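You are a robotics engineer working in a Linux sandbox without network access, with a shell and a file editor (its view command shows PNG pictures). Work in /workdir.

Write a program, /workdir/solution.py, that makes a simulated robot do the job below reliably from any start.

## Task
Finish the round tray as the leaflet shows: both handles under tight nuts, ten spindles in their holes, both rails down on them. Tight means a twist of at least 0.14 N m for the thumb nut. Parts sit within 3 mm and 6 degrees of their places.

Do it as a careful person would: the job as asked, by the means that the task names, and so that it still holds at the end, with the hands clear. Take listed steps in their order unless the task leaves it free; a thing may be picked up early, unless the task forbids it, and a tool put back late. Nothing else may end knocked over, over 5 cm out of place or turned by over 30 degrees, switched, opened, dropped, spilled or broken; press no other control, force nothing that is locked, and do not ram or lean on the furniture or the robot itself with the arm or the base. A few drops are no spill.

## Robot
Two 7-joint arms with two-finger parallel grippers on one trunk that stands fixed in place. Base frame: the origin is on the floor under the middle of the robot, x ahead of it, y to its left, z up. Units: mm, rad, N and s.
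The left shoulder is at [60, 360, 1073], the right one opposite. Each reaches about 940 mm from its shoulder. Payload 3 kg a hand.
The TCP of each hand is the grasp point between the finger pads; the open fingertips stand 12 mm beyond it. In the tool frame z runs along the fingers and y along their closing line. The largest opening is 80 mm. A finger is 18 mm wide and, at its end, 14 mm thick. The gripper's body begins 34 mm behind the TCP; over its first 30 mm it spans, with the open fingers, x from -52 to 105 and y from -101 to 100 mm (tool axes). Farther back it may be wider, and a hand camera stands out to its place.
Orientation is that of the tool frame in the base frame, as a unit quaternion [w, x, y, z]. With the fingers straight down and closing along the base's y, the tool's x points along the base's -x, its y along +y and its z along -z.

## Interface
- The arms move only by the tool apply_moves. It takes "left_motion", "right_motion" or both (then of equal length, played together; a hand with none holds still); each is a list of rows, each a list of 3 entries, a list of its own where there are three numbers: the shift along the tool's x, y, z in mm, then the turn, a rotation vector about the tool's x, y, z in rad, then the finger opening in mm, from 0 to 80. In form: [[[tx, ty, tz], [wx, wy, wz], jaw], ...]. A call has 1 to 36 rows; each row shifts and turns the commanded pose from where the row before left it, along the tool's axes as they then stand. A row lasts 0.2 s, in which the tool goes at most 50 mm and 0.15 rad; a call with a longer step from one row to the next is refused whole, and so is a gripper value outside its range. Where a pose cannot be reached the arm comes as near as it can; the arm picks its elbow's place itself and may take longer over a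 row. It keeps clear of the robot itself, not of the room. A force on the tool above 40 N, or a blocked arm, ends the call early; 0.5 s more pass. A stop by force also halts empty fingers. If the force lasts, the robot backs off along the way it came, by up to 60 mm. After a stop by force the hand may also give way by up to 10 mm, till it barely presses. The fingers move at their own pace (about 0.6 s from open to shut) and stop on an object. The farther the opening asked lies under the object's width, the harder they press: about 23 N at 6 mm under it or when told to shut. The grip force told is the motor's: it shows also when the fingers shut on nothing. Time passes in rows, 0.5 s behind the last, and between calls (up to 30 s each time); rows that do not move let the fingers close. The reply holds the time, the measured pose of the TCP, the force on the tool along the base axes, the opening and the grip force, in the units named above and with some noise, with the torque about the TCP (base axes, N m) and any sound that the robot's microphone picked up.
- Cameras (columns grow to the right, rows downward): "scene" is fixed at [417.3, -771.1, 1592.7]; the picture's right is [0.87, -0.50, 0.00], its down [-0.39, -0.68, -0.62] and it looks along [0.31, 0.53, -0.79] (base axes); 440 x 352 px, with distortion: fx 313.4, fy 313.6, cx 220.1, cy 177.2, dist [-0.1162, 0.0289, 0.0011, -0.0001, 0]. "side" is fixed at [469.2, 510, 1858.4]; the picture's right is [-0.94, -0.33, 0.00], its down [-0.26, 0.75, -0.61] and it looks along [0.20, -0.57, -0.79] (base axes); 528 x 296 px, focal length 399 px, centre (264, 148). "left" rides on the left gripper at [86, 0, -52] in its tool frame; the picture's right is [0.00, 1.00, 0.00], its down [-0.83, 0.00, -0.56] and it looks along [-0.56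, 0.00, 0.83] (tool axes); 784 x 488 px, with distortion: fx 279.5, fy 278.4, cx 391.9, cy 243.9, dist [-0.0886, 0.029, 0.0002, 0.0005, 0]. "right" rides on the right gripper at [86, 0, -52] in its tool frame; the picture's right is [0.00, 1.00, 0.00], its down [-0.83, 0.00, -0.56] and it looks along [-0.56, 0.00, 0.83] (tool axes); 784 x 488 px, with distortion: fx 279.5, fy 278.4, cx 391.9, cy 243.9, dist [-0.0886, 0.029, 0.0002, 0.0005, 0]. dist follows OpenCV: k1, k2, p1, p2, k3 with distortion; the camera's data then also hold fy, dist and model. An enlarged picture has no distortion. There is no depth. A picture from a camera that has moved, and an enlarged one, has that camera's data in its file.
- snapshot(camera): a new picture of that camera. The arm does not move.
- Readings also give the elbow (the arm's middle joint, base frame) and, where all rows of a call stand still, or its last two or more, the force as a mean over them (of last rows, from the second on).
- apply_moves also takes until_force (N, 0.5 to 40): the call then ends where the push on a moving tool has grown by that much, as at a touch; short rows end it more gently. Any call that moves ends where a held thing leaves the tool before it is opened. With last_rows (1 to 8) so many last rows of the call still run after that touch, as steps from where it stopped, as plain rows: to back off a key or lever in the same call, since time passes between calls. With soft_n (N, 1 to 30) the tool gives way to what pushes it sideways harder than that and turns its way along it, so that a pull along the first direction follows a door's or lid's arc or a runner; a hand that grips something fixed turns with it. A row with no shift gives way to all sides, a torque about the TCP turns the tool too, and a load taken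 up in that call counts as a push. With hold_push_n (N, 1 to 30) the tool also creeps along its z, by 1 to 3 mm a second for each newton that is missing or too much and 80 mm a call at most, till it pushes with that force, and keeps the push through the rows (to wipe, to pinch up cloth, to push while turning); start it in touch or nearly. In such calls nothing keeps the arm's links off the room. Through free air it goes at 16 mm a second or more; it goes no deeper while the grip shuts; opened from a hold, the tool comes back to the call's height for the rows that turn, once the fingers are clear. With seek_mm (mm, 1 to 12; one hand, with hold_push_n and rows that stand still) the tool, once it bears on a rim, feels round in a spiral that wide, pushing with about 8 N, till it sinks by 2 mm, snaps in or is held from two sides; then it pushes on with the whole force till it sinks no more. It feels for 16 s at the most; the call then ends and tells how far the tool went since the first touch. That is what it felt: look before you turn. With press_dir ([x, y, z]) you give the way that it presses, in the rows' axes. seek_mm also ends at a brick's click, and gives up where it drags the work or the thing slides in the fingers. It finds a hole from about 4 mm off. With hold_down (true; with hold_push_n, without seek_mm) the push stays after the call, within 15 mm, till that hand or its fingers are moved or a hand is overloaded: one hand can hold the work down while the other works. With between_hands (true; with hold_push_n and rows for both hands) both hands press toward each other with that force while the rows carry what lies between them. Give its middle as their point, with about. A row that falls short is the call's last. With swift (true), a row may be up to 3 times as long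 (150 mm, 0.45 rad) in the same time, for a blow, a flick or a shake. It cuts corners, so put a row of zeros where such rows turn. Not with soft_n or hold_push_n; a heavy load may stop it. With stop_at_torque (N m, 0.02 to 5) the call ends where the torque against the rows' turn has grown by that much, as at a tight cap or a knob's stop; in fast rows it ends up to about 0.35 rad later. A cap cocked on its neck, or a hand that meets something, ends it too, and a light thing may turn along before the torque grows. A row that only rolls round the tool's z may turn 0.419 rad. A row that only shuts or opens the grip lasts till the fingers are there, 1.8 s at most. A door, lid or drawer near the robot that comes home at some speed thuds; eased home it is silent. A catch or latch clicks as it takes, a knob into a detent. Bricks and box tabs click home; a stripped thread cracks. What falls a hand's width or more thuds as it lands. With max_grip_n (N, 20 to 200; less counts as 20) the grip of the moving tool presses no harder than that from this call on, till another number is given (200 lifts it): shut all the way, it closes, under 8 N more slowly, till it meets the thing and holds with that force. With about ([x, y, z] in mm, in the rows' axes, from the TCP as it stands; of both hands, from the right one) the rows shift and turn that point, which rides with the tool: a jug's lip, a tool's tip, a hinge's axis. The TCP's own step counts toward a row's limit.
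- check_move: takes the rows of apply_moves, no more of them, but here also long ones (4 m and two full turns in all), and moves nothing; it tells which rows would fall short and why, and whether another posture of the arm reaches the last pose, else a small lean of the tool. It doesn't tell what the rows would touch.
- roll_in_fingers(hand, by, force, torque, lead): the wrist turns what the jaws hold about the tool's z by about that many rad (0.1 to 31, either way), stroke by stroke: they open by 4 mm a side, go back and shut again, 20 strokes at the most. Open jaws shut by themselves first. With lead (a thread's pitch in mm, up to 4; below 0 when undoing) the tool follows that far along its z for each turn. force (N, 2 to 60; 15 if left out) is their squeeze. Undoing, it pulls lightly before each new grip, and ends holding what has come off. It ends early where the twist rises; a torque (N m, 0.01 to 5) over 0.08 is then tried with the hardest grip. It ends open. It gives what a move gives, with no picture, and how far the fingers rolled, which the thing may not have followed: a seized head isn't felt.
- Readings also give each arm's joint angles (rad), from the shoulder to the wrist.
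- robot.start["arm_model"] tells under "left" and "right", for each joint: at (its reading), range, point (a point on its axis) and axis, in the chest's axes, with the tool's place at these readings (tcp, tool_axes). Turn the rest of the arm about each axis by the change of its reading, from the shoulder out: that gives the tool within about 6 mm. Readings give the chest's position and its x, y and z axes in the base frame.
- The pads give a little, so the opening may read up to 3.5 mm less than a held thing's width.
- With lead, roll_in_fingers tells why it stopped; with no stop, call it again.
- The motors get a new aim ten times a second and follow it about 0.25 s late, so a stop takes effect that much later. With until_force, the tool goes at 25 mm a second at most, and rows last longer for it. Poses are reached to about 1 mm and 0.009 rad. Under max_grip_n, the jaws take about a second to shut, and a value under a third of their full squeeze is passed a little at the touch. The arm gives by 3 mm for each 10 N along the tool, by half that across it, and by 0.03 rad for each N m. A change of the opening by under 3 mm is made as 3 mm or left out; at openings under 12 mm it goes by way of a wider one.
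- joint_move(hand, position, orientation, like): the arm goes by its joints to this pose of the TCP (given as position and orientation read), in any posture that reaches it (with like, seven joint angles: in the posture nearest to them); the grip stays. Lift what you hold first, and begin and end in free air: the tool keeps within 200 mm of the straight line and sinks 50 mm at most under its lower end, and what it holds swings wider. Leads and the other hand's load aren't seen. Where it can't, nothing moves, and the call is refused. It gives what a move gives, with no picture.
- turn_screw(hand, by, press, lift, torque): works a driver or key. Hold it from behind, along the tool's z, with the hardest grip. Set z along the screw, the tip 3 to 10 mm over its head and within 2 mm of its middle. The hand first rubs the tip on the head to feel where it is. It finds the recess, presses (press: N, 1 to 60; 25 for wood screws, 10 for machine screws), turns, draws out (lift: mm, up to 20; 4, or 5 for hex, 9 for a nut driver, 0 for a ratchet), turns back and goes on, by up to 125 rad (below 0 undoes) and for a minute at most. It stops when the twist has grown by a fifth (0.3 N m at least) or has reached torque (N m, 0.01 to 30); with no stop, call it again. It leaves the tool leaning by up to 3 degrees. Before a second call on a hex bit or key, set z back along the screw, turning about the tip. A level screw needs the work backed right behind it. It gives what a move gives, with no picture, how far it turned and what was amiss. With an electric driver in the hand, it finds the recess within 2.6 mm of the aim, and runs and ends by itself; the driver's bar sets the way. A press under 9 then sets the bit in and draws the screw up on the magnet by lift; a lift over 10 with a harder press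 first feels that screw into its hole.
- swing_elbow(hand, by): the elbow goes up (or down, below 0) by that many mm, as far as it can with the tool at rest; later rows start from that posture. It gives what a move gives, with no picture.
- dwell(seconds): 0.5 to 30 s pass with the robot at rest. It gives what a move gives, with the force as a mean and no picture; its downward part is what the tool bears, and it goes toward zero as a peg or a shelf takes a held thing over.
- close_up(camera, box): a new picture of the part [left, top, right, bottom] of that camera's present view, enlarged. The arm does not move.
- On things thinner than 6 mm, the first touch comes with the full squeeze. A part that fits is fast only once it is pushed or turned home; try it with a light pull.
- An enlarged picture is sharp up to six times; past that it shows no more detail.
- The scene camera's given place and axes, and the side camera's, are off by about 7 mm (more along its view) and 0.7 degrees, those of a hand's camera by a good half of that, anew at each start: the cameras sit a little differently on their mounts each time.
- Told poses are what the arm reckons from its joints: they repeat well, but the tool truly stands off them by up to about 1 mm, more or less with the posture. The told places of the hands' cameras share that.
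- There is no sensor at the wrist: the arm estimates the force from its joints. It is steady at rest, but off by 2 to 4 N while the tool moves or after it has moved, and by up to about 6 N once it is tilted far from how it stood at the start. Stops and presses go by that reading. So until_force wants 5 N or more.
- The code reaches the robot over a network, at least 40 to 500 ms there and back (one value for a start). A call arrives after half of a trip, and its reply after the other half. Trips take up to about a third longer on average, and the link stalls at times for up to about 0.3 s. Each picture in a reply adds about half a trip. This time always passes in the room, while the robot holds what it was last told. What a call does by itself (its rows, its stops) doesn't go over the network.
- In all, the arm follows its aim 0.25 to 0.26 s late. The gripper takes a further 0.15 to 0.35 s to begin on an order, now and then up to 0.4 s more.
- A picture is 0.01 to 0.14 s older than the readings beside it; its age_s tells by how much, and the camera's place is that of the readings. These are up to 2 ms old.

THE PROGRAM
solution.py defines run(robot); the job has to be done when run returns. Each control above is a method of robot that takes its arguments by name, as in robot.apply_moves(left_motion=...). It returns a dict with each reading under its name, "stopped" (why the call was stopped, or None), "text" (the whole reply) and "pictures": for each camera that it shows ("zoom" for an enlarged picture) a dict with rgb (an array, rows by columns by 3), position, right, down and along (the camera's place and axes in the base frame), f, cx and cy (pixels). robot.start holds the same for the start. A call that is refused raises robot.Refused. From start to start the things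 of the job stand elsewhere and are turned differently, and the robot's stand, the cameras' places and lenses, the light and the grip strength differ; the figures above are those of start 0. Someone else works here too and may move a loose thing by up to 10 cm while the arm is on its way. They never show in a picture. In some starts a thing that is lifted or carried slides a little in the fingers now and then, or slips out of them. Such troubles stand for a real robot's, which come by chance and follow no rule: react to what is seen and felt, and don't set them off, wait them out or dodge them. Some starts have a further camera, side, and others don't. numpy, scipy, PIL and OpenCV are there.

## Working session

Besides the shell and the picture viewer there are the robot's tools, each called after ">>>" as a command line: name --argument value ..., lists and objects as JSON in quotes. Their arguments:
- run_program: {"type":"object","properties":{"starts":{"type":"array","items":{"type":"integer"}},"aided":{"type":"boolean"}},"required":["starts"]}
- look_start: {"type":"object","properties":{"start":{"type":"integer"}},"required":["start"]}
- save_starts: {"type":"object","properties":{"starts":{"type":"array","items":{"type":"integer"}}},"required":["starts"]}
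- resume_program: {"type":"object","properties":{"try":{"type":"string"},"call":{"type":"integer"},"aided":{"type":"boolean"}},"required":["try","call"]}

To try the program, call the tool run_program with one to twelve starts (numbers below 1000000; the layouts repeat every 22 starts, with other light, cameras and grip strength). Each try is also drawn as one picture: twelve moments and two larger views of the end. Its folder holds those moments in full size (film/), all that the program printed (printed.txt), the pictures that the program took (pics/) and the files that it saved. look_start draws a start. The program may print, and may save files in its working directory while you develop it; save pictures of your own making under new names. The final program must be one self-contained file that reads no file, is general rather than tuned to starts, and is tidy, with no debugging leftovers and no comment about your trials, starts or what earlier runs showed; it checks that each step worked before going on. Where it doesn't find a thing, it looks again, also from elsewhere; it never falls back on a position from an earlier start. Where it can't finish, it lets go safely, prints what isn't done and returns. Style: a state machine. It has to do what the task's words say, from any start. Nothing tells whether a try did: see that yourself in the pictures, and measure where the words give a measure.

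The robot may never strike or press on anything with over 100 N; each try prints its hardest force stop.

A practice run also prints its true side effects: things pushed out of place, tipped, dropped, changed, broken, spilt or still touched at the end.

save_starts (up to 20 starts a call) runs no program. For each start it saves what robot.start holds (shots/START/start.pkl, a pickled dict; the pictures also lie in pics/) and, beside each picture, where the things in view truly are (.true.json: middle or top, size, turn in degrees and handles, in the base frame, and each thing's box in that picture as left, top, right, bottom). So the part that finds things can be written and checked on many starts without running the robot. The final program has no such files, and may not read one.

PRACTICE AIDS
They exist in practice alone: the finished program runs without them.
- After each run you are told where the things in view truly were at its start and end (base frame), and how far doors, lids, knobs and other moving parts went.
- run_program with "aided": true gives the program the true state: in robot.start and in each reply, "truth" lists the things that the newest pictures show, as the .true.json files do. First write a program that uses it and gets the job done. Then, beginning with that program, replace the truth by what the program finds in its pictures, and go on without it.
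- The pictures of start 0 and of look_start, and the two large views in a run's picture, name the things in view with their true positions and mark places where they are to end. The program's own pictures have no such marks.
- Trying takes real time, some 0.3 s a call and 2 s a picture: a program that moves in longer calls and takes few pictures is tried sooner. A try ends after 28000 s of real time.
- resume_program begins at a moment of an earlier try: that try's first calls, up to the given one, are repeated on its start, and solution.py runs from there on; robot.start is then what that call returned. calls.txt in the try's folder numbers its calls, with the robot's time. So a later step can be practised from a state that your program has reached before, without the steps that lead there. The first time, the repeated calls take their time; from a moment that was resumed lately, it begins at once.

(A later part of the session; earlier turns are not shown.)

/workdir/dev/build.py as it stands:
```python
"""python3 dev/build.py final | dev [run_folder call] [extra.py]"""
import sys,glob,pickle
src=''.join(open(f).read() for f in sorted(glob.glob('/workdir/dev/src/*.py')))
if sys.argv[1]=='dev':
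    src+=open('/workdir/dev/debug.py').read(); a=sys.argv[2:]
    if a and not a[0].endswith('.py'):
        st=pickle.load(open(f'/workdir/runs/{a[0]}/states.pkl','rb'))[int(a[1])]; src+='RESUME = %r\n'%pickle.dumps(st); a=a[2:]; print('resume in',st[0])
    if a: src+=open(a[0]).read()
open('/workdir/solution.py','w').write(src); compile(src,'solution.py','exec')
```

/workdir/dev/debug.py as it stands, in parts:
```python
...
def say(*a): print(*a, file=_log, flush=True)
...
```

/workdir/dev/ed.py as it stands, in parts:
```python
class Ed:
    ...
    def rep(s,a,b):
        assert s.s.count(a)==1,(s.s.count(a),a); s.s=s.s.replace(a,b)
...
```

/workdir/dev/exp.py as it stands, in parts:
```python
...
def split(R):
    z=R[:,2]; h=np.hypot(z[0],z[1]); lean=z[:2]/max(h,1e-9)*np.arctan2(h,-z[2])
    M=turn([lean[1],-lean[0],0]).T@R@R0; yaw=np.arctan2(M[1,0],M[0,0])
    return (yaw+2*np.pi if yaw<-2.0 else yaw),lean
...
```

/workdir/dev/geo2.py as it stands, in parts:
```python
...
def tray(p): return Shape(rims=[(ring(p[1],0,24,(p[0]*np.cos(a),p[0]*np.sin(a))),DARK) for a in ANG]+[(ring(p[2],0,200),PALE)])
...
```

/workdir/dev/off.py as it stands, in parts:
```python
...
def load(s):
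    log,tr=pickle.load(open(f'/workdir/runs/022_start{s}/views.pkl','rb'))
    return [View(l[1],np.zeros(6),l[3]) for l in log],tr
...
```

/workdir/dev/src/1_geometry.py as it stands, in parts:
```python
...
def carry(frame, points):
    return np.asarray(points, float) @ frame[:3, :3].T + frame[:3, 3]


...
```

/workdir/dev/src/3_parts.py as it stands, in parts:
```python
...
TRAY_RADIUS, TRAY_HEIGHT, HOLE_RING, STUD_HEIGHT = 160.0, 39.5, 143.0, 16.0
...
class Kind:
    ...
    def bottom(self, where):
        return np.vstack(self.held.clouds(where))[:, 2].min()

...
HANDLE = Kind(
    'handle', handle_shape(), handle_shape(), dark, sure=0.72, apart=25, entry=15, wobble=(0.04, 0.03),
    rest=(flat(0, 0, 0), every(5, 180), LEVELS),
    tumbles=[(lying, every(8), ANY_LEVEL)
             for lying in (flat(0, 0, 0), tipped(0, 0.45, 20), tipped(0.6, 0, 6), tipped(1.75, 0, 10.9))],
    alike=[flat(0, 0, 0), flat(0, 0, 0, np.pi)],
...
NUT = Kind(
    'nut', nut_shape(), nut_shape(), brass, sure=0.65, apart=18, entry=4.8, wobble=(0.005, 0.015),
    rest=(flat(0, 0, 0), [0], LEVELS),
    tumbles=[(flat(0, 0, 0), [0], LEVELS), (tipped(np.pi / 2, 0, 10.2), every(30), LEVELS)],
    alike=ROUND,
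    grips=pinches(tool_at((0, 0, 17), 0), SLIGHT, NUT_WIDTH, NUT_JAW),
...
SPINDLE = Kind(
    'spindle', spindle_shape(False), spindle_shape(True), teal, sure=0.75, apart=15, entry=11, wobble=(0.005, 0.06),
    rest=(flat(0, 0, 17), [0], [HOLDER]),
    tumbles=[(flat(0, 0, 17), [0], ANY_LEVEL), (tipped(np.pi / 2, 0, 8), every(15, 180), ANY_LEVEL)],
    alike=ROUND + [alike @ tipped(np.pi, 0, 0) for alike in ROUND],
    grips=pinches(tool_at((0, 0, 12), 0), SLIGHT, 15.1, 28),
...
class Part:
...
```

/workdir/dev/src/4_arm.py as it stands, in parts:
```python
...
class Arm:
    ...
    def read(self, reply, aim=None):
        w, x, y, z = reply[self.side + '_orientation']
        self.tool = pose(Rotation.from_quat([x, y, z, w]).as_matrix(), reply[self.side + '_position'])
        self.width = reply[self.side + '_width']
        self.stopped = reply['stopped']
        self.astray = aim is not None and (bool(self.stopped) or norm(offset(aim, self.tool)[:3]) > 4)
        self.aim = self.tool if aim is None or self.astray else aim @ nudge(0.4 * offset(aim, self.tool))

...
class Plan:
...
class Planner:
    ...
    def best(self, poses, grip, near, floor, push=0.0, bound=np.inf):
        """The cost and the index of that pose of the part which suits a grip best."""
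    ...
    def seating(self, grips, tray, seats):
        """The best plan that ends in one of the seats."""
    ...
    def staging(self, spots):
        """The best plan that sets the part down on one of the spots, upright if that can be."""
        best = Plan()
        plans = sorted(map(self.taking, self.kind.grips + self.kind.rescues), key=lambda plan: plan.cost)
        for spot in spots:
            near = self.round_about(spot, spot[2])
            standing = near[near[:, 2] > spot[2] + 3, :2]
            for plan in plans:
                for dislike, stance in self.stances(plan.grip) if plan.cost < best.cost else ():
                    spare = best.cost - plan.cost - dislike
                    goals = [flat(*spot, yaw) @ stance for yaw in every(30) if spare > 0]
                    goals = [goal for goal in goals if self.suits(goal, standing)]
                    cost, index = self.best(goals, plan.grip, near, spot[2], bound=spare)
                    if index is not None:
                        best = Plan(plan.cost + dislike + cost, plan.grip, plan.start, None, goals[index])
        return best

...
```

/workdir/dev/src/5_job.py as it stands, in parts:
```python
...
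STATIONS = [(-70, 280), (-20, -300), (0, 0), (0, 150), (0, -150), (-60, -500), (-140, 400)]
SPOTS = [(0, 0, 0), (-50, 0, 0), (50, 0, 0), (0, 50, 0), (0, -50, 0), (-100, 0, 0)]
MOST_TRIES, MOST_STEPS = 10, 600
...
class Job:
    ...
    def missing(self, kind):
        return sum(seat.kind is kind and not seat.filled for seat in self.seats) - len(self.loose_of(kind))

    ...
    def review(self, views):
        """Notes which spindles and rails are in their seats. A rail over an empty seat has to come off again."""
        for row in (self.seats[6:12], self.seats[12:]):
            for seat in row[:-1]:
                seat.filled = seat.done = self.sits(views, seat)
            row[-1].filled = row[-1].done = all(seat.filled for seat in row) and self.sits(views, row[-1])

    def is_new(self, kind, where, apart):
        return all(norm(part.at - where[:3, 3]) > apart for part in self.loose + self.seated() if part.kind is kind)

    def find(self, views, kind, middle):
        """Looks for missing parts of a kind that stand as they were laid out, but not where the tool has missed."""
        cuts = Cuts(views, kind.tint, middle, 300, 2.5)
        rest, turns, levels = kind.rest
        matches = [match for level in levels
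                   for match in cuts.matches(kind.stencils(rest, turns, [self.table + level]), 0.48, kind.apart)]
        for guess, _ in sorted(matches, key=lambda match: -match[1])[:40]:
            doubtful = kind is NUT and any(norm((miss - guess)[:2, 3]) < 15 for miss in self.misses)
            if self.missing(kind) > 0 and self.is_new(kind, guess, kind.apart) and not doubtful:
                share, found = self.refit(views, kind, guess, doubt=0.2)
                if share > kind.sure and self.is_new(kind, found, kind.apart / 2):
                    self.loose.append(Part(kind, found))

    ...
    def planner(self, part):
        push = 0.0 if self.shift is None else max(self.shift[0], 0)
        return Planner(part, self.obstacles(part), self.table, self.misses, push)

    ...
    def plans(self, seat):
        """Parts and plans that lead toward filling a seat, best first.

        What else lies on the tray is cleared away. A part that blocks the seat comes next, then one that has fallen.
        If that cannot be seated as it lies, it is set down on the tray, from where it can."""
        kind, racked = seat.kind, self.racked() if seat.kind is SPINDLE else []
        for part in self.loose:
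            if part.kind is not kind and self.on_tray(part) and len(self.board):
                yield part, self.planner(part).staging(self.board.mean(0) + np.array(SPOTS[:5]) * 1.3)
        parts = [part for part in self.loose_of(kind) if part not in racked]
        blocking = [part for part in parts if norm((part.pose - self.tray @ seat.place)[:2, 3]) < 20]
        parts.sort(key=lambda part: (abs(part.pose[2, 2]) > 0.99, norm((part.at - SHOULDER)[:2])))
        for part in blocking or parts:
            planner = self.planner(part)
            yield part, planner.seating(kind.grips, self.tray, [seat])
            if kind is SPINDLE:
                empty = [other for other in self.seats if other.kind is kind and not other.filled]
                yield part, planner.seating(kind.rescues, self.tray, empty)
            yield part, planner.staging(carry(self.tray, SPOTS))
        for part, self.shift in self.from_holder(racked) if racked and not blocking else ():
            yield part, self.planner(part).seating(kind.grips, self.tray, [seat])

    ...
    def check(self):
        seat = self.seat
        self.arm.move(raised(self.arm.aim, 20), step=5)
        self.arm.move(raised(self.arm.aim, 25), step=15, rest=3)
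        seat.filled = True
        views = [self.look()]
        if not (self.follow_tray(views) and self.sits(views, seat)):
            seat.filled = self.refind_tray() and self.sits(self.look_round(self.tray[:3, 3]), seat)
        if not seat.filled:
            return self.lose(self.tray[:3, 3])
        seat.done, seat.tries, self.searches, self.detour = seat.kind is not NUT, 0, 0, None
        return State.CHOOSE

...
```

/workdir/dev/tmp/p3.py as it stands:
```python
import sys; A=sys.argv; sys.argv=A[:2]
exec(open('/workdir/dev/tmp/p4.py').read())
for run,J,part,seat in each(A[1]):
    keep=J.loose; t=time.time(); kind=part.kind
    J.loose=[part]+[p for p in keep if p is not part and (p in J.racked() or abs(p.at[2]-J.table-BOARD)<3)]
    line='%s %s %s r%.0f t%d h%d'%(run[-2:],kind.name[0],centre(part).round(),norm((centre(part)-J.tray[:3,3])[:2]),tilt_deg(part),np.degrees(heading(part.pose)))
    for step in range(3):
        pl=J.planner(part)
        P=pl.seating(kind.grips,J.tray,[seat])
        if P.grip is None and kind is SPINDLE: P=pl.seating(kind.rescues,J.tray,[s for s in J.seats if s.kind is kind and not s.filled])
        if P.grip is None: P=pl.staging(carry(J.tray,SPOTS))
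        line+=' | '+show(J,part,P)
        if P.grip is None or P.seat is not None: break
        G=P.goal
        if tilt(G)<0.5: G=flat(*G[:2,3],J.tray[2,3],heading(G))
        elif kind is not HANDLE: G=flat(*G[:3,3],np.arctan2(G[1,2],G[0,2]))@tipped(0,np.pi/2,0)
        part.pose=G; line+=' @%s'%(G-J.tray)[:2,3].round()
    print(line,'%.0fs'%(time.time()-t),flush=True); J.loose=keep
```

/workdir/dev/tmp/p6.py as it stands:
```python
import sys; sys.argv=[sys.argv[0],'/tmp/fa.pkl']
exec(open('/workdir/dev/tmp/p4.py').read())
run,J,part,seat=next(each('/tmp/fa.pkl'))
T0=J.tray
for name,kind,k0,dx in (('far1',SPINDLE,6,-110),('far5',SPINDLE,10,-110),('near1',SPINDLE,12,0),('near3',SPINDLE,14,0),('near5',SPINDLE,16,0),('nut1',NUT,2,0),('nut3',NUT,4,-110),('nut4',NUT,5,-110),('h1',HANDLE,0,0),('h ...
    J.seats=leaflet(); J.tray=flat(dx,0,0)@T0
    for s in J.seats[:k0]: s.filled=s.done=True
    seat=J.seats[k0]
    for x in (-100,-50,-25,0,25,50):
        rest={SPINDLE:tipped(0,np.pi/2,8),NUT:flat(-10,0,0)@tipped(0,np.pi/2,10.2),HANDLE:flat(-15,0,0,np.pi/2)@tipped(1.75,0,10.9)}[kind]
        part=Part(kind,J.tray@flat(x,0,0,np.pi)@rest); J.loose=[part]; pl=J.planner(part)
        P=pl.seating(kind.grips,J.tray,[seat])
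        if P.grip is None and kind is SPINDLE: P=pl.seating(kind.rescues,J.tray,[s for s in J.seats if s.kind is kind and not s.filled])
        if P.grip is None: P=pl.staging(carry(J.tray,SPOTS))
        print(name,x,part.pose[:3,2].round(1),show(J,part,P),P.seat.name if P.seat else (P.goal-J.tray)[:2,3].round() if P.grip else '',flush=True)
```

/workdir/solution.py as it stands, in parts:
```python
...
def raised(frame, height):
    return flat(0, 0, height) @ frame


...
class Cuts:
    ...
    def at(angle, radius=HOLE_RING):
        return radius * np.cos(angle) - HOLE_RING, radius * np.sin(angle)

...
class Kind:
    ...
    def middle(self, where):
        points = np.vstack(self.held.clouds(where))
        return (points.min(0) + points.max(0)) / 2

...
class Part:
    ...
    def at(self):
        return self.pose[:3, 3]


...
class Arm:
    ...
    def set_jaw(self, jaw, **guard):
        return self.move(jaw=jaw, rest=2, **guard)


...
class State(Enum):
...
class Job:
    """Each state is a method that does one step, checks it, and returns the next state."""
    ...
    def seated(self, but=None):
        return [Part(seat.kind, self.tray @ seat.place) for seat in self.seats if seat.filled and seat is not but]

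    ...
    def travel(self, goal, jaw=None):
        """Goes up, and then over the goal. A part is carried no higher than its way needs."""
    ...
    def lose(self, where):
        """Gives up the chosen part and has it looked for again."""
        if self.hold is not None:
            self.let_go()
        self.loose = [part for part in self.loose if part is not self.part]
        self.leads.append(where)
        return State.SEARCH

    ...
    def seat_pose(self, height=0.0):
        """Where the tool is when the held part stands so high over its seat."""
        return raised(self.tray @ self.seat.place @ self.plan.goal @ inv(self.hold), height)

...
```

View /tmp/leaf.png

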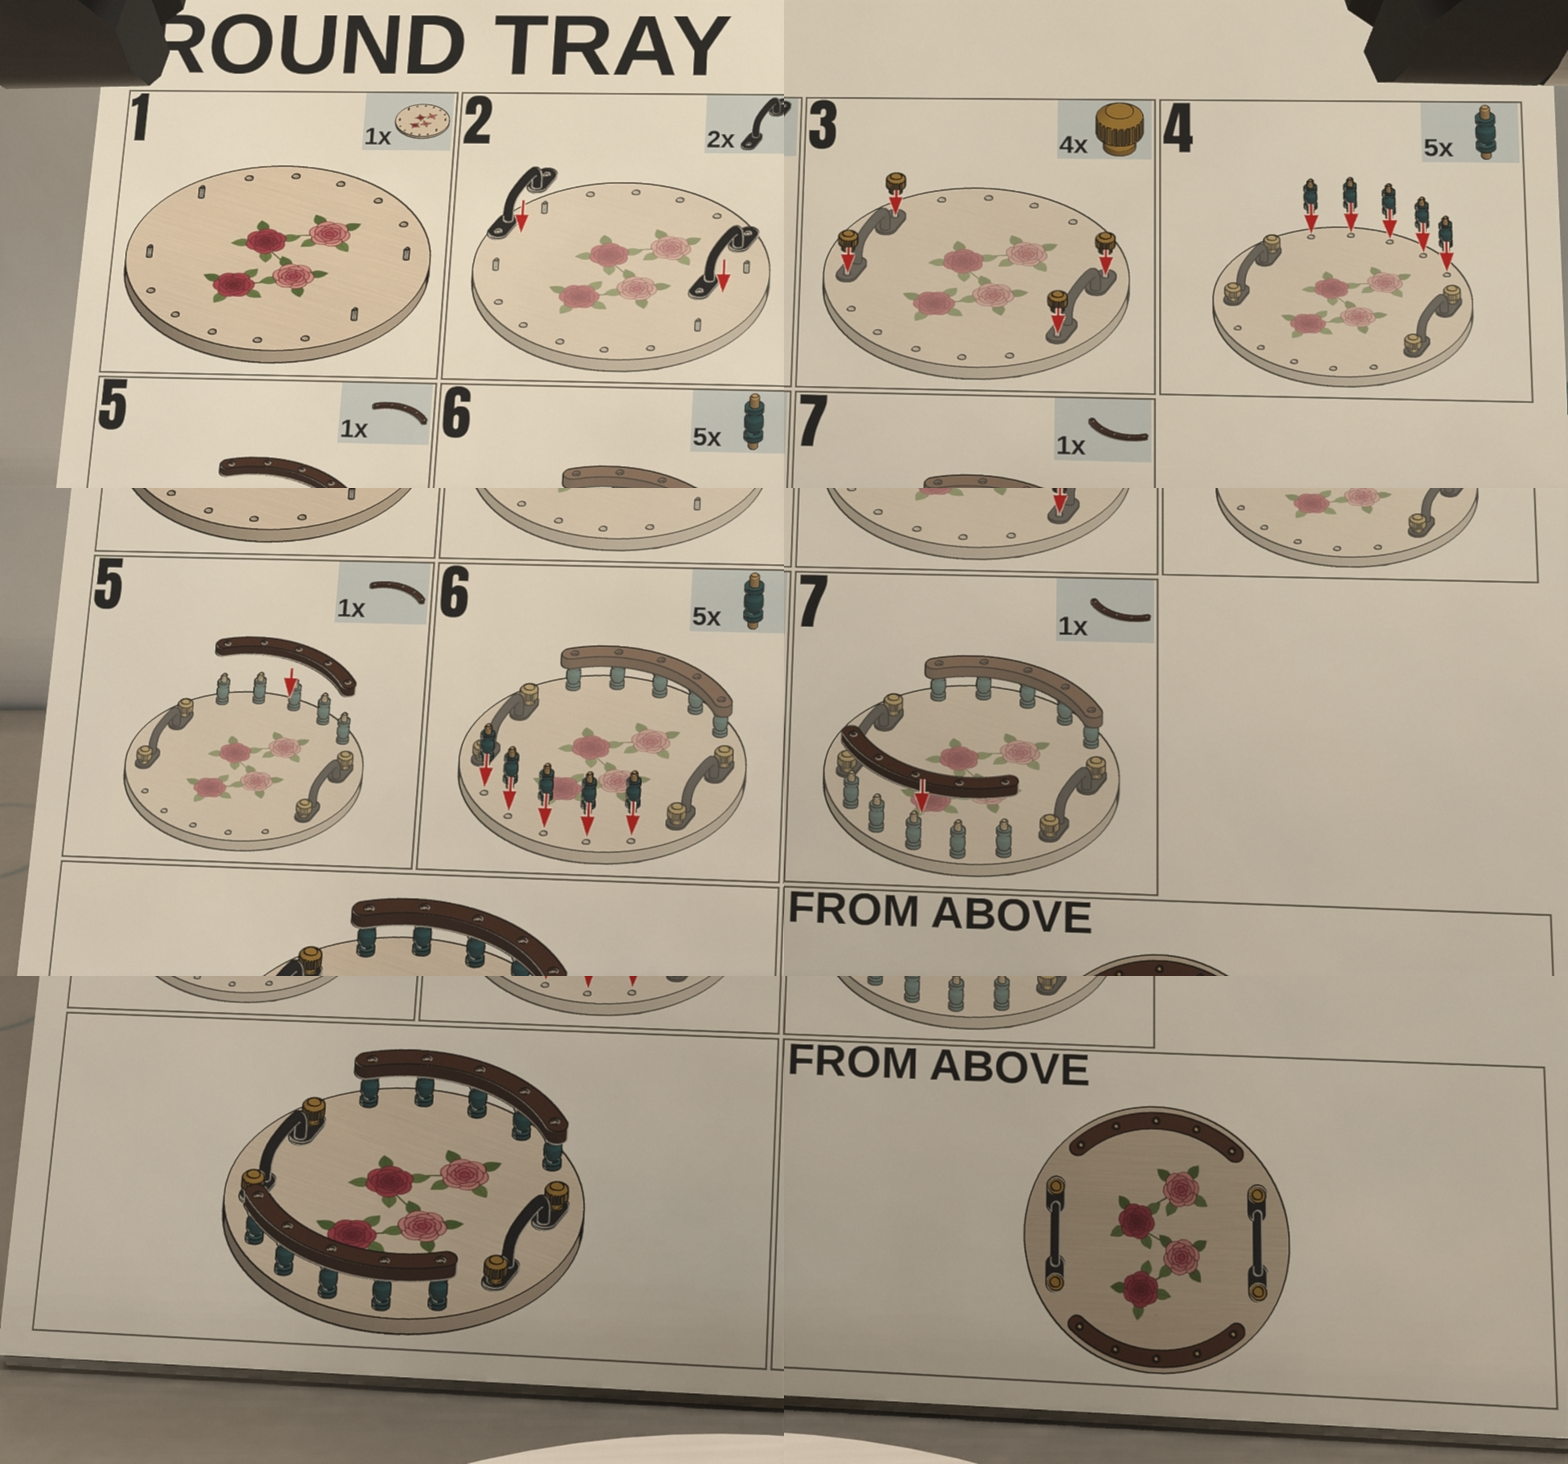

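```bash
cd /workdir/dev; cat > /tmp/e2.py <<'EOF'
exec(open('/workdir/dev/ed.py').read())
with Ed('src/4_arm.py') as e:
    e.rep('''"""The best plan that sets the part down on one of the spots, upright if that can be."""''',
          '''"""The best plan that sets the part down on one of the spots, the earlier the better, upright if it can."""''')
    e.rep("        for spot in spots:\n","        for rank, spot in enumerate(spots):\n")
    e.rep("spare = best.cost - plan.cost - dislike\n","spare = best.cost - plan.cost - dislike - rank\n")
    e.rep("Plan(plan.cost + dislike + cost, plan.grip","Plan(plan.cost + dislike + rank + cost, plan.grip")
with Ed('src/5_job.py') as e:
    e.rep("SPOTS = [(0, 0, 0), (-50, 0, 0), (50, 0, 0), (0, 50, 0), (0, -50, 0), (-100, 0, 0)]","SPOTS = [(0, 0, 0), (50, 0, 0), (0, 50, 0), (0, -50, 0), (-50, 0, 0), (-100, 0, 0)]")
    e.rep("planner.staging(carry(self.tray, SPOTS))","planner.staging(carry(self.tray, SPOTS[::-1] if kind is HANDLE else SPOTS))")
    e.rep("""            doubtful = kind is NUT and any(norm((miss - guess)[:2, 3]) < 15 for miss in self.misses)
            if self.missing(kind) > 0 and self.is_new(kind, guess, kind.apart) and not doubtful:
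""","""            missed = any(norm((miss - guess)[:2, 3]) < kind.apart for miss in self.misses)
            buried = norm((guess - self.tray)[:2, 3]) < TRAY_RADIUS and kind.bottom(guess) < self.tray[2, 3] - 15
            if self.missing(kind) > 0 and self.is_new(kind, guess, kind.apart) and not (missed or buried):
""")
    e.rep("""        seat.done, seat.tries, self.searches, self.detour = seat.kind is not NUT, 0, 0, None
""","""        if seat in self.seats[12:] and not self.seats[11].done:
            # A spindle that could only be raised in a hole of the later row goes on from there.
            seat.filled = False
            self.loose.append(Part(SPINDLE, self.tray @ seat.place))
        seat.done, seat.tries, self.searches, self.detour = seat.filled and seat.kind is not NUT, 0, 0, None
""")
    e.rep("""                yield part, planner.seating(kind.rescues, self.tray, empty)
""","""                for row in (self.seats[6:12], self.seats[12:]):
                    yield part, planner.seating(kind.rescues, self.tray, [hole for hole in row[:-1] if not hole.filled])
""")
    e.rep("""                empty = [other for other in self.seats if other.kind is kind and not other.filled]
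""","")
EOF
python3 /tmp/e2.py; sed -i 's/pl.staging(carry(J.tray,SPOTS))/pl.staging(carry(J.tray,SPOTS[::-1] if kind is HANDLE else SPOTS))/; s/abs(p.at\[2\]-J.table-BOARD)<3)/(abs(p.at[2]-J.table-BOARD)<3 and not (kind is SPINDLE and p.kind is NUT)))/' tmp/p3.py tmp/p6.py
python3 tmp/p3.py /tmp/fa.pkl > /tmp/pa.txt & python3 tmp/p3.py /tmp/fb.pkl > /tmp/pb.txt; wait; cat /tmp/pa.txt /tmp/pb.txt | awk '{print}' | sed 's/ st[0-9]*\/[0-9]*//g' | cut -c1-150
```

```text
29 s [ 766. -187.  768.] r83 t89 h-39 | c16.7 w15 a-3 -> stage t87 b0 @[0. 0.] | c6.9 w15 a49 -> nrpd  b-41 1s
29 s [ 749. -214.  768.] r58 t89 h-37 | c16.1 w15 a-1 -> stage t92 b0 @[0. 0.] | c6.9 w15 a49 -> nrpd  b-41 1s
29 s [ 749. -370.  768.] r101 t90 h-157 | - 1s
29 s [ 784. -179.  768.] r94 t89 h-50 | c17.9 w15 a-2 -> stage t87 b0 @[0. 0.] | c6.9 w15 a49 -> nrpd  b-41 1s
29 s [704. -88. 749.] r191 t0 h112 | c0.0 w15 a0 -> nrpd  b0 0s
29 s [ 819. -161.  768.] r124 t90 h121 | c18.5 w15 a1 -> stage t92 b0 @[0. 0.] | c6.9 w15 a49 -> nrpd  b-41 1s
30 s [ 717. -106.  748.] r173 t0 h-41 | c1.5 w15 a1 -> nrpd  b0 3s
30 s [ 786. -216.  788.] r59 t0 h2 | c0.1 w15 a1 -> nrpd  b0 0s
30 s [ 787. -216.  788.] r60 t0 h18 | c0.0 w15 a1 -> nrpd  b0 0s
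30 s [746. -94. 731.] r179 t73 h69 | - 0s
30 s [787. 214. 749.] r486 t88 h-90 | - 0s
30 s [661. -39. 739.] r255 t9 h-25 | c2.4 w15 a-1 -> nrpd  b9 6s
30 s [ 859. -121.  727.] r177 t86 h49 | - 0s
30 s [ 761. -102.  727.] r170 t93 h-133 | - 0s
31 s [ 773. -234.  767.] r33 t88 h-88 | c18.1 w15 a-1 -> stage t87 b0 @[0. 0.] | c6.8 w15 a49 -> nrpd  b-41 1s
31 s [ 638. -168.  764.] r139 t110 h90 | c19.8 w15 a1 -> stage t87 b18 @[0. 0.] | c6.8 w15 a49 -> nrpd  b-41 2s
31 s [634.  39. 769.] r315 t0 h-11 | c0.1 w15 a-1 -> nrpd  b0 0s
31 s [ 633. -212.  728.] r123 t122 h79 | - 1s
31 s [614. -12. 749.] r277 t90 h133 | c6.2 w15 a43 -> nrpd  b-46 0s
31 s [ 774. -235.  767.] r33 t88 h-88 | c18.4 w15 a-1 -> stage t87 b0 @[0. 0.] | c6.8 w15 a49 -> nrpd  b-41 1s
31 s [711. -13. 749.] r245 t90 h132 | c7.6 w15 a48 -> nrpd  b-41 0s
32 s [ 764. -183.  767.] r76 t89 h-32 | c16.2 w15 a2 -> stage t92 b0 @[0. 0.] | c6.9 w15 a49 -> nrpd  b-41 1s
32 s [ 753. -219.  768.] r42 t91 h164 | c7.9 w15 a34 -> nrpd  b-55 0s
32 s [ 767. -128.  767.] r130 t88 h-62 | c18.5 w55 a1 -> stage t90 b0 @[0. 0.] | c7.0 w15 a49 -> nrpd  b-41 1s
32 s [ 804. -202.  767.] r67 t89 h-68 | c18.3 w15 a2 -> stage t92 b0 @[0. 0.] | c6.9 w15 a49 -> nrpd  b-41 1s
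32 s [804. -92. 748.] r171 t0 h-95 | - 8s
33 s [651. 113. 762.] r386 t26 h89 | c1.9 w15 a3 -> nrpd  b-24 0s
33 s [651. 114. 761.] r386 t27 h90 | c2.0 w15 a0 -> nrpd  b-28 0s
33 s [773. -96. 727.] r167 t89 h2 | - 0s
33 s [ 811. -203.  767.] r88 t89 h-34 | c17.4 w15 a-3 -> stage t87 b0 @[0. 0.] | c6.9 w15 a49 -> nrpd  b-41 1s
33 s [745. 114. 761.] r375 t29 h89 | c4.7 w15 a-18 -> nrpd  b-38 0s
34 s [679.  12. 748.] r289 t89 h-79 | c20.3 w55 a1 -> stage t90 b0 @[0. 0.] | c6.9 w15 a49 -> nrpd  b-41 1s
34 s [ 760. -204.  768.] r61 t90 h-110 | c16.2 w15 a2 -> stage t92 b0 @[0. 0.] | c6.8 w15 a49 -> nrpd  b-41 1s
34 s [566.  65. 741.] r384 t85 h89 | - 0s
34 s [ 590. -144.  728.] r211 t88 h-66 | c16.0 w15 a-0 -> stage t92 b0 @[0. 0.] | c6.8 w15 a49 -> nrpd  b-41 1s
34 s [800. -43. 769.] r225 t0 h94 | c1.4 w15 a-7 -> nrpd  b-7 0s
34 s [773.  13. 748.] r278 t90 h99 | c7.1 w15 a40 -> nrpd  b-50 0s
37 s [ 753. -163.  768.] r112 t90 h102 | c18.6 w15 a-3 -> stage t87 b0 @[0. 0.] | c6.8 w15 a49 -> nrpd  b-41 1s
37 s [551.  90. 740.] r423 t76 h9 | c7.3 w15 a53 -> nrpd  b-50 0s
37 s [800. -14. 749.] r262 t90 h111 | - 0s
37 s [766. -43. 749.] r230 t89 h75 | c17.6 w15 a2 -> stage t92 b0 @[0. 0.] | c6.8 w15 a49 -> nrpd  b-41 0s
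37 s [648.  88. 740.] r380 t75 h7 | c7.3 w15 a54 -> nrpd  b-50 0s
42 s [565. 110. 743.] r424 t66 h-8 | c17.6 w15 a-13 -> stage t92 b9 @[0. 0.] | c6.7 w15 a49 -> nrpd  b-41 1s
42 s [ 829. -205.  767.] r87 t88 h-78 | c18.4 w15 a-0 -> stage t92 b0 @[0. 0.] | c6.7 w15 a49 -> nrpd  b-41 1s
42 s [ 674. -186.  768.] r120 t90 h170 | c18.0 w15 a1 -> stage t92 b0 @[0. 0.] | c6.7 w15 a49 -> nrpd  b-41 1s
42 s [ 782. -258.  768.] r18 t89 h-42 | c16.1 w15 a-1 -> stage t92 b0 @[0. 0.] | c6.7 w15 a49 -> nrpd  b-41 1s
42 s [ 674. -186.  768.] r120 t88 h-8 | c17.8 w15 a1 -> stage t87 b0 @[0. 0.] | c6.7 w15 a49 -> nrpd  b-41 1s
42 s [653. 105. 741.] r385 t69 h-6 | c7.8 w15 a56 -> nrpd  b-55 0s
29 h [ 765. -429.  770.] r159 t19 h-103 | c2.6 w9 a-9 -> ltal b10 0s
29 h [ 792. -511.  758.] r243 t10 h79 | c0.8 w9 a10 -> ltal b0 0s
29 r [ 768. -509.  752.] r238 t40 h75 | - 2s
30 h [ 773. -531.  757.] r260 t8 h-147 | c0.7 w9 a2 -> ltal b-7 0s
30 n [ 689. -109.  730.] r180 t0 h161 | c2.2 w19 a-3 -> nre t b-3 1s
30 n [561. -96. 729.] r270 t89 h-90 | c15.8 w20 a0 -> stage t90 b0 @[10.  0.] | c7.0 w19 a49 -> stage t14 b-28 @[ 1. -3.] | c0.1 w19 a0 -> nre t b0 2s
31 n [650. -13. 740.] r261 t90 h14 | - 0s
32 n [ 724. -101.  734.] r163 t0 h-142 | - 9s
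33 h [ 750. -444.  770.] r183 t31 h-116 | c4.2 w9 a-26 -> ltal b10 0s
33 n [594.  43. 729.] r339 t90 h164 | - 0s
33 n [ 710. -100.  729.] r165 t90 h0 | - 0s
33 n [709. -99. 729.] r166 t89 h62 | - 0s
34 n [ 621. -115.  730.] r207 t90 h-174 | c15.9 w20 a0 -> stage t90 b0 @[10.  0.] | c7.0 w19 a49 -> stage t14 b-28 @[-1. -3.] | c0.1 w19 a0 -> nre t b
37 h [ 770. -446.  770.] r172 t26 h66 | c2.2 w9 a-27 -> ltal b0 0s
42 h [ 770. -437.  743.] r173 t25 h179 | c5.0 w77 a-15 -> stage t9 b-32 @[-100.    0.] | c0.1 w9 a0 -> ltal b0 1s
42 n [ 582. -182.  730.] r200 t89 h-43 | c16.2 w19 a-2 -> stage t92 b0 @[10.  0.] | c7.0 w19 a49 -> stage t14 b-28 @[ 1. -3.] | c0.1 w19 a0 -> nre t b
```

```bash
cd /workdir; sed -i 's/SPOTS\[::-1\] if kind is HANDLE else SPOTS/SPOTS[::-1] if kind in (HANDLE, NUT) else SPOTS/' dev/src/5_job.py dev/tmp/p3.py dev/tmp/p6.py; for f in runs/03[3-9]*/debug.txt runs/040*/debug.txt; do grep -n -B2 -E "STOP.*(left the|slip|leaves|no longer)" $f | grep -E "#[0-9]+ t" | cut -c1-150 | sed "s|^|$(basename $(dirname $f)) |"; done | grep -v '^040' | head -50
```

```text
035_start35 598-  #419 t731 apply n5 [607.  108.6 785.4] y2.09 [0. 0.] f [-1.2  1.1 -0.7] w 15.0 g23  
035_start35 600:  #420 t732 apply n5 [607.4 108.3 862.3] y2.09 [ 0. -0.] f [-1.2 -0.4 -1. ] w 0.0 g18 STOP stopped in row 5 (right hand): the held thing left the 
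035_start35 628-  #439 t771 apply n5 [606.  109.4 785.6] y2.09 [ 0. -0.] f [-0.9  0.6  0.4] w 15.0 g23  
035_start35 630:  #440 t772 apply n5 [605.8 108.7 834.7] y2.09 [-0. -0.] f [-1.1  0.3 -0.4] w 0.0 g18 STOP stopped in row 4 (right hand): the held thing left the 
035_start35 782-  #541 t930 apply n16 [ 813.8 -229.5  950.4] y1.74 [-0.  0.] f [-1.1  0.8 -1. ] w 15.0 g23  
035_start35 784:  #543 t932 apply n16 [ 813.6 -229.   950.3] y1.43 [-0.    0.01] f [-1.3  1.2 -1.1] w 0.0 g18 STOP stopped in row 3 (right hand): the held thing l
037_start38 1426-  #834 t1790 apply n5 [ 596.  -285.1  822.9] y1.55 [ 0. -0.] f [-1.4  1.1  0. ] w 20.1 g26  
037_start38 1427-  #835 t1793 apply n10 [ 596.2 -284.8  811.3] y1.55 [ 0. -0.] f [-0.2  0.5  0.2] w 20.1 g27  
037_start38 1428:  #836 t1795 apply n18 [ 596.7 -284.8  808.3] y1.55 [-0.   -0.01] f [-0.3 -0.5  0.2] w 0.0 g20 STOP stopped in row 7 (right hand): the held thing
037_start39 1375-  #817 t1655 apply n5 [595.8 101.8 867.3] y2.09 [0. 0.] f [-0.2 -0.2  0.4] w 15.1 g25  
037_start39 1376:  #818 t1657 apply n15 [585.3 -93.5 866.7] y1.89 [0. 0.] f [-0.2  0.7  0.4] w 0.0 g18 STOP stopped in row 8 (right hand): the held thing left the
037_start40 140-  #89 t199 apply n5 [660.5 -44.9 760.4] y-0.00 [-0.01 -0.01] f [ 1.4  0.  -1.8] w 18.9 g43  
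037_start40 142:  #90 t201 apply n6 [660.1 -44.9 866.3] y0.00 [-0. -0.] f [ 1.6 -0.8 -1.5] w 0.0 g34 STOP stopped in row 6 (right hand): the held thing left the t
037_start41 295-  #176 t427 apply n2 [660.4  -1.1 745.3] y3.14 [-0. -0.] f [ 0.4 -0.1 -0.5] w 19.2 g38  
037_start41 297:  #177 t429 apply n5 [661.1  -0.6 761.5] y3.14 [-0. -0.] f [ 0.2 -0.5  2.6] w 0.0 g29 STOP stopped in row 5 (right hand): the held thing left the 
037_start43 102-  #67 t148 apply n6 [ 751.3 -653.1  865.4] y0.01 [-0.01  0.  ] f [-0.4 -1.5 -2. ] w 9.6 g35  
037_start43 103:  #68 t149 apply n12 [ 757.8 -556.1  866.2] y0.01 [-0.01  0.  ] f [-0.5 -2.2  1.8] w 0.0 g27 STOP stopped in row 4 (right hand): the held thing le
038_start32 303-  #184 t331 apply n2 [ 756.3 -475.5  744. ] y-0.04 [-0.01  0.  ] f [-0.2 -0.2 -0.3] w 19.9 g36  
038_start32 305:  #185 t333 apply n5 [ 756.4 -475.7  759.3] y-0.04 [-0.01  0.  ] f [0.2 0.5 0.9] w 0.0 g28 STOP stopped in row 5 (right hand): the held thing left
038_start34 265-  #160 t283 apply n5 [763.7 -28.1 784.5] y2.09 [-0. -0.] f [-0.6 -0.3 -1.3] w 15.6 g30  
038_start34 267:  #161 t285 apply n5 [763.3 -27.5 861.4] y2.09 [-0. -0.] f [-1.2  0.   0.4] w 0.0 g24 STOP stopped in row 5 (right hand): the held thing left the 
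038_start34 448-  #250 t418 apply n3 [ 621.  -276.8  820.2] y1.65 [-0.01 -0.  ] f [-1.   0.1  2.2] w 20.1 g30  
038_start34 449-  #251 t420 apply n10 [ 620.7 -276.4  809.9] y1.65 [-0.01 -0.  ] f [ 0.6 -0.1  1.4] w 20.1 g30  
038_start34 450:  #252 t422 apply n18 [ 621.7 -276.5  809.8] y1.65 [0. 0.] f [-0.6  1.5 -0.2] w 6.8 g30 STOP stopped in row 4 (right hand): the held thing left th
038_start44 437-  #252 t460 apply n3 [ 613.3 -264.7  809. ] y1.63 [-0. -0.] f [-0.2  2.1  0.2] w 32.2   
038_start44 438-  #253 t461 apply n2 [ 613.2 -264.7  808.8] y1.63 [-0. -0.] f [-0.4  2.4  0.2] w 19.9 g37  
038_start44 439:  #254 t463 apply n8 [ 613.7 -264.1  826.9] y1.62 [-0. -0.] f [0.4 2.  1.9] w 0.0 g28 STOP stopped in row 7 (right hand): the held thing left the 
```

```bash
cd /workdir; cat > /tmp/x6.py <<'EOF'
PH = dict(rng=None, todo=None, skip=set())
def truth_line(job):
    out = []
    for t in _n['truth'] or []:
        if t['name'] in ('bow handle', 'curved rail', 'spindle', 'thumb nut') and 'centre' in t:
            c = np.array(t['centre'])
            if all(norm(c - p.kind.middle(p.pose)) > 5 for p in job.loose + job.seated()): out.append('%s%s%s' % (t['name'].split()[-1][0], c.round(), np.round(t.get('size', 0))))
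    return ' '.join(out)
_place = Job.place
def place(self):
    if self.seat.name not in PH['todo']: return _place(self)
    PH['todo'].remove(self.seat.name)
    rng = PH['rng']; arm = self.arm; mv = arm.move; calls = []
    arm.move = lambda *goals, **k: (calls.append(goals), True)[1]
    self.travel(self.seat_pose()); del arm.move
    up, path = calls[0][0], calls[-1]; f = rng.uniform(-0.6, 1.0); jaw = self.plan.grip.jaw + 10
    if f < 0 or len(calls) < 2: mv(raised(arm.aim, max((up - arm.aim)[2, 3], 10) * (1 + min(f, 0) / 0.62)), step=18); at = arm.tool[:3, 3]; arm.set_jaw(jaw)
    else:
        k = max(int(f * 0.8 * len(path)), 1); mv(up, step=18); mv(*path[:k]); mv(*path[k:k + 3], jaw=jaw, rest=1); at = arm.tool[:3, 3]
    say('DROP', self.seat.name, '%.2f' % f, at.round())
    return self.lose(at)
Job.place = place
_review = Job.review
def review(self, views):
    _review(self, views)
    for s in self.seats:
        if s.name in PH['skip']: s.done = True
Job.review = review
_search = Job.search
def search(self):
    new = _search(self)
    if self.seat is not None: say('   unseen', truth_line(self))
    return new
Job.search = search
def HOOK(job, state):
    if state is State.CHOOSE and PH['rng'] is None:
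        rng = PH['rng'] = np.random.default_rng(int(abs(job.mount[0]) * 1e6) + 1); N = [s.name for s in job.seats]
        PH['todo'] = [rng.choice(N[:2]), rng.choice(N[2:4]), rng.choice(N[4:6]), *rng.choice(N[6:11], 2, replace=False), *rng.choice(N[12:17], 2, replace=False)] + ([rng.choice([N[11], N[17]])] if rng.random() < 0.6 else [])
    if state is State.RUN_DOWN: job.seat.done = True; return State.CHOOSE
    if state is State.LEAVE and job.seat is not None and not job.seat.done and job.inspections == 0 and job.hold is None and len(PH['skip']) < 3:
        say('GIVEUP', job.seat.name); job.seat.done = True; PH['skip'].add(job.seat.name); job.searches = 0; job.detour = None
        return State.CHOOSE
    return state
EOF
python3 dev/build.py dev /tmp/x6.py; python3 -m pyflakes solution.py 2>&1 | head; python3 - <<'EOF'
import pickle
d=pickle.load(open('/workdir/runs/040_start29/drops.pkl','rb')); print([t for t in d[0][4] if t['name']=='spindle'][:1])
EOF
```

```text
python3.13: No module named pyflakes
[{'name': 'spindle', 'centre': [630.0, -215.0, 777.0], 'size': [16.0, 16.0, 56.0], 'yaw': -47.0, 'tilt': 0, 'foot_top_z': [749.0, 805.0]}]
```

```bash
cd /workdir; cat > dev/lint.py <<'EOF'
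import ast,builtins,sys,symtable
src=open('/workdir/solution.py').read(); top=symtable.symtable(src,'s','exec'); G={s.get_name() for s in top.get_symbols() if s.is_assigned() or s.is_imported() or s.is_namespace()}
used=set()
def walk(t):
    for s in t.get_symbols():
        if s.is_referenced() and (s.is_global() or t is top):
            used.add(s.get_name())
            if s.get_name() not in G and not hasattr(builtins,s.get_name()): print('undefined',s.get_name(),t.get_name())
    for c in t.get_children(): walk(c)
walk(top); print('unused',G-used)
tree=ast.parse(src); attrs={n.attr for n in ast.walk(tree) if isinstance(n,ast.Attribute) and isinstance(n.ctx,ast.Store)}|{n.name for n in ast.walk(tree) if isinstance(n,ast.FunctionDef)}|{n.target.id for n in ast.walk(tree) if isinstance(n,ast.AnnAssign)}
own={n.attr for n in ast.walk(tree) if isinstance(n,ast.Attribute) and isinstance(n.ctx,ast.Load) and ast.unparse(n.value).split('.')[-1] in ('self','job','arm','kind','seat','part','plan','grip','planner','view','cuts')}
print('unknown attrs',own-attrs)
loaded={n.attr for n in ast.walk(tree) if isinstance(n,ast.Attribute) and isinstance(n.ctx,ast.Load)}
print('attrs never read',attrs-loaded-used)
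print('long lines',[i+1 for i,l in enumerate(src.split('# ======== dev only')[0].split('\n')) if len(l)>120])
EOF
python3 dev/lint.py
```

```text
unused {'six', 'run', 'STOP_AFTER'}
unknown attrs set()
attrs never read {'inspect', 'find_tray', 'park_left', '__init__', 'run_down', 'choose', 'calibrate', 'tighten', 'slide_holder', 'call', '__post_init__', 'slide_tray', 'placed', '__getattr__', 'set_down', 'lift', 'check', 'pick', 'enc', 'six'}
long lines [300, 1096]
```

>>> run_program --starts '[29,30,31,32]' --aided true

```text
start 29: the program ran to its end; ended at 6088 s after 2927 calls; force stops 1, the hardest at 40 N; side effects: gt spindle8 on the floor; picture: runs/041_start29/film.png
truly, at the start (base frame, mm): rose tray board middle [762.0, -270.0, 747.0], turned -92.0 degrees; spindle middle [867.0, 103.0, 758.0], turned -91.0 degrees; spindle middle [866.0, 38.0, 758.0], turned -91.0 degrees; spindle middle [865.0, -27.0, 758.0], turned -91.0 degrees; spindle middle [812.0, 103.0, 758.0], turned -91.0 degrees; spindle middle [811.0, 38.0, 758.0], turned -91.0 degrees; spindle middle [810.0, -27.0, 758.0], turned -91.0 degrees; spindle middle [757.0, 104.0, 758.0], turned -91.0 degrees; spindle middle [756.0, 39.0, 758.0], turned -91.0 degrees; spindle middle [755.0, -26.0, 758.0], turned -91.0 degrees; spindle middle [702.0, 105.0, 758.0], turned -91.0 degrees; curved rail middle [757.0, -505.0, 736.0], turned 4.0 degrees; bow handle middle [765.0, -612.0, 748.0], turned -86.0 degrees; curved rail middle [761.0, -557.0, 736.0], turned 4.0 degrees; bow handle middle [768.0, -657.0, 748.0], turned -86.0 degrees; thumb nut middle [649.0, 115.0, 739.0], turned -1.0 degrees
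truly, at the end (base frame, mm): rose tray board middle [744.0, -273.0, 747.0], turned -90.0 degrees; spindle middle [879.0, -321.0, 777.0], turned 136.0 degrees; spindle middle [888.0, -271.0, 777.0], turned -45.0 degrees; spindle middle [726.0, -194.0, 728.0], turned 106.0 degrees; spindle middle [878.0, -223.0, 777.0], turned -74.0 degrees; spindle middle [602.0, -274.0, 777.0], turned 17.0 degrees; spindle middle [853.0, -180.0, 777.0], turned 106.0 degrees; spindle middle [634.0, -181.0, 777.0], turned -75.0 degrees; spindle middle [854.0, -364.0, 777.0], turned -58.0 degrees; spindle middle [594.0, -261.0, 8.0], turned -25.0 degrees; spindle middle [610.0, -224.0, 777.0], turned -134.0 degrees; curved rail middle [869.0, -272.0, 801.0], turned -89.0 degrees; bow handle middle [744.0, -151.0, 779.0], turned 90.0 degrees; curved rail middle [761.0, -573.0, 736.0], turned 30.0 degrees; bow handle middle [746.0, -395.0, 779.0], turned -90.0 degrees; thumb nut middle [803.0, -394.0, 779.0], turned -169.0 degrees
The tray is finished.

start 30: the program ran to its end; ended at 4835 s after 2372 calls; force stops 0; side effects: none; picture: runs/041_start30/film.png
truly, at the start (base frame, mm): rose tray board middle [768.0, -271.0, 747.0], turned -92.0 degrees; spindle middle [866.0, 98.0, 758.0], turned -87.0 degrees; spindle middle [869.0, 34.0, 758.0], turned -87.0 degrees; spindle middle [872.0, -31.0, 758.0], turned -87.0 degrees; spindle middle [811.0, 96.0, 758.0], turned -87.0 degrees; spindle middle [814.0, 31.0, 758.0], turned -87.0 degrees; spindle middle [817.0, -34.0, 758.0], turned -87.0 degrees; spindle middle [756.0, 93.0, 758.0], turned -87.0 degrees; spindle middle [759.0, 28.0, 758.0], turned -87.0 degrees; spindle middle [762.0,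 -37.0, 758.0], turned -87.0 degrees; spindle middle [701.0, 91.0, 758.0], turned -87.0 degrees; curved rail middle [779.0, -500.0, 736.0], turned -1.0 degrees; bow handle middle [777.0, -608.0, 748.0], turned -91.0 degrees; curved rail middle [778.0, -552.0, 736.0], turned -1.0 degrees; bow handle middle [777.0, -653.0, 748.0], turned -91.0 degrees; thumb nut middle [648.0, 98.0, 739.0], turned 3.0 degrees
truly, at the end (base frame, mm): rose tray board middle [763.0, -286.0, 747.0], turned -91.0 degrees; spindle middle [870.0, -380.0, 777.0], turned -16.0 degrees; spindle middle [896.0, -338.0, 777.0], turned -46.0 degrees; spindle middle [905.0, -289.0, 777.0], turned -107.0 degrees; spindle middle [750.0, -275.0, 768.0], turned 87.0 degrees; spindle middle [630.0, -235.0, 777.0], turned 14.0 degrees; spindle middle [874.0, -196.0, 777.0], turned -107.0 degrees; spindle middle [898.0, -240.0, 777.0], turned -133.0 degrees; spindle middle [660.0, -329.0, 768.0], turned -83.0 degrees; spindle middle [693.0, -242.0, 768.0], turned 10.0 degrees; spindle middle [117.0, 172.0, 54.0], turned -130.0 degrees; curved rail middle [888.0, -289.0, 801.0], turned -91.0 degrees; bow handle middle [766.0, -164.0, 779.0], turned 90.0 degrees; curved rail middle [778.0, -552.0, 736.0], turned -1.0 degrees; bow handle middle [759.0, -409.0, 779.0], turned -91.0 degrees; thumb nut middle [823.0, -165.0, 779.0], turned -34.0 degrees
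Not done: near spindle 1, near spindle 4, near spindle 5, near rail.

start 31: the program ran to its end; ended at 3086 s after 1497 calls; force stops 0; side effects: none; picture: runs/041_start31/film.png
truly, at the start (base frame, mm): rose tray board middle [747.0, -255.0, 747.0], turned -91.0 degrees; spindle middle [870.0, 100.0, 758.0], turned -90.0 degrees; spindle middle [870.0, 35.0, 758.0], turned -90.0 degrees; spindle middle [870.0, -30.0, 758.0], turned -90.0 degrees; spindle middle [815.0, 100.0, 758.0], turned -90.0 degrees; spindle middle [815.0, 35.0, 758.0], turned -90.0 degrees; spindle middle [815.0, -30.0, 758.0], turned -90.0 degrees; spindle middle [760.0, 100.0, 758.0], turned -90.0 degrees; spindle middle [760.0, 35.0, 758.0], turned -90.0 degrees; spindle middle [760.0, -30.0, 758.0], turned -90.0 degrees; spindle middle [705.0, 100.0, 758.0], turned -90.0 degrees; curved rail middle [760.0, -493.0, 736.0], turned 6.0 degrees; bow handle middle [772.0, -600.0, 748.0], turned -84.0 degrees; curved rail middle [766.0, -545.0, 736.0], turned 6.0 degrees; bow handle middle [776.0, -645.0, 748.0], turned -84.0 degrees; thumb nut middle [652.0, 110.0, 739.0], turned 0.0 degrees
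truly, at the end (base frame, mm): rose tray board middle [687.0, -255.0, 747.0], turned -95.0 degrees; spindle middle [870.0, 100.0, 758.0], turned -90.0 degrees; spindle middle [870.0, 35.0, 758.0], turned -90.0 degrees; spindle middle [870.0, -30.0, 758.0], turned -90.0 degrees; spindle middle [815.0, 100.0, 758.0], turned -90.0 degrees; spindle middle [815.0, 35.0, 758.0], turned -90.0 degrees; spindle middle [815.0, -30.0, 758.0], turned -90.0 degrees; spindle middle [760.0, 100.0, 758.0], turned -90.0 degrees; spindle middle [760.0, 35.0, 758.0], turned -90.0 degrees; spindle middle [760.0, -30.0, 758.0], turned -90.0 degrees; spindle middle [705.0, 100.0, 758.0], turned -90.0 degrees; curved rail middle [760.0, -493.0, 736.0], turned 6.0 degrees; bow handle middle [699.0, -134.0, 779.0], turned 85.0 degrees; curved rail middle [766.0, -545.0, 736.0], turned 6.0 degrees; bow handle middle [675.0, -377.0, 779.0], turned -94.0 degrees; thumb nut middle [652.0, 110.0, 739.0], turned 0.0 degrees
Not done: far right nut, far spindle 1, far spindle 2, far spindle 3, far spindle 4, far spindle 5, far rail, near spindle 1, near spindle 2, near spindle 3, near spindle 4, near spindle 5, near rail.

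start 32: the program ran to its end; ended at 1478 s after 856 calls; force stops 0; side effects: none; picture: runs/041_start32/film.png
truly, at the start (base frame, mm): rose tray board middle [768.0, -259.0, 747.0], turned -87.0 degrees; spindle middle [870.0, 100.0, 758.0], turned -90.0 degrees; spindle middle [870.0, 35.0, 758.0], turned -90.0 degrees; spindle middle [870.0, -30.0, 758.0], turned -90.0 degrees; spindle middle [815.0, 100.0, 758.0], turned -90.0 degrees; spindle middle [815.0, 35.0, 758.0], turned -90.0 degrees; spindle middle [815.0, -30.0, 758.0], turned -90.0 degrees; spindle middle [760.0, 100.0, 758.0], turned -90.0 degrees; spindle middle [760.0, 35.0, 758.0], turned -90.0 degrees; spindle middle [760.0, -30.0, 758.0], turned -90.0 degrees; spindle middle [705.0, 100.0, 758.0], turned -90.0 degrees; curved rail middle [756.0, -494.0, 736.0], turned -2.0 degrees; bow handle middle [752.0, -601.0, 748.0], turned -92.0 degrees; curved rail middle [754.0, -546.0, 736.0], turned -2.0 degrees; bow handle middle [750.0, -646.0, 748.0], turned -92.0 degrees; thumb nut middle [652.0, 110.0, 739.0], turned 0.0 degrees
truly, at the end (base frame, mm): rose tray board middle [758.0, -258.0, 747.0], turned -89.0 degrees; spindle middle [893.0, -305.0, 777.0], turned -31.0 degrees; spindle middle [901.0, -256.0, 777.0], turned -15.0 degrees; spindle middle [891.0, -207.0, 777.0], turned -104.0 degrees; spindle middle [648.0, -167.0, 777.0], turned 155.0 degrees; spindle middle [650.0, -351.0, 777.0], turned -30.0 degrees; spindle middle [623.0, -211.0, 777.0], turned -104.0 degrees; spindle middle [866.0, -164.0, 777.0], turned -44.0 degrees; spindle middle [869.0, -348.0, 777.0], turned -30.0 degrees; spindle middle [625.0, -309.0, 777.0], turned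 -119.0 degrees; spindle middle [615.0, -260.0, 777.0], turned -121.0 degrees; curved rail middle [883.0, -256.0, 801.0], turned -89.0 degrees; bow handle middle [756.0, -137.0, 779.0], turned 91.0 degrees; curved rail middle [634.0, -259.0, 801.0], turned 91.0 degrees; bow handle middle [761.0, -380.0, 779.0], turned -90.0 degrees; thumb nut middle [818.0, -379.0, 779.0], turned -34.0 degrees
The tray is finished.
```

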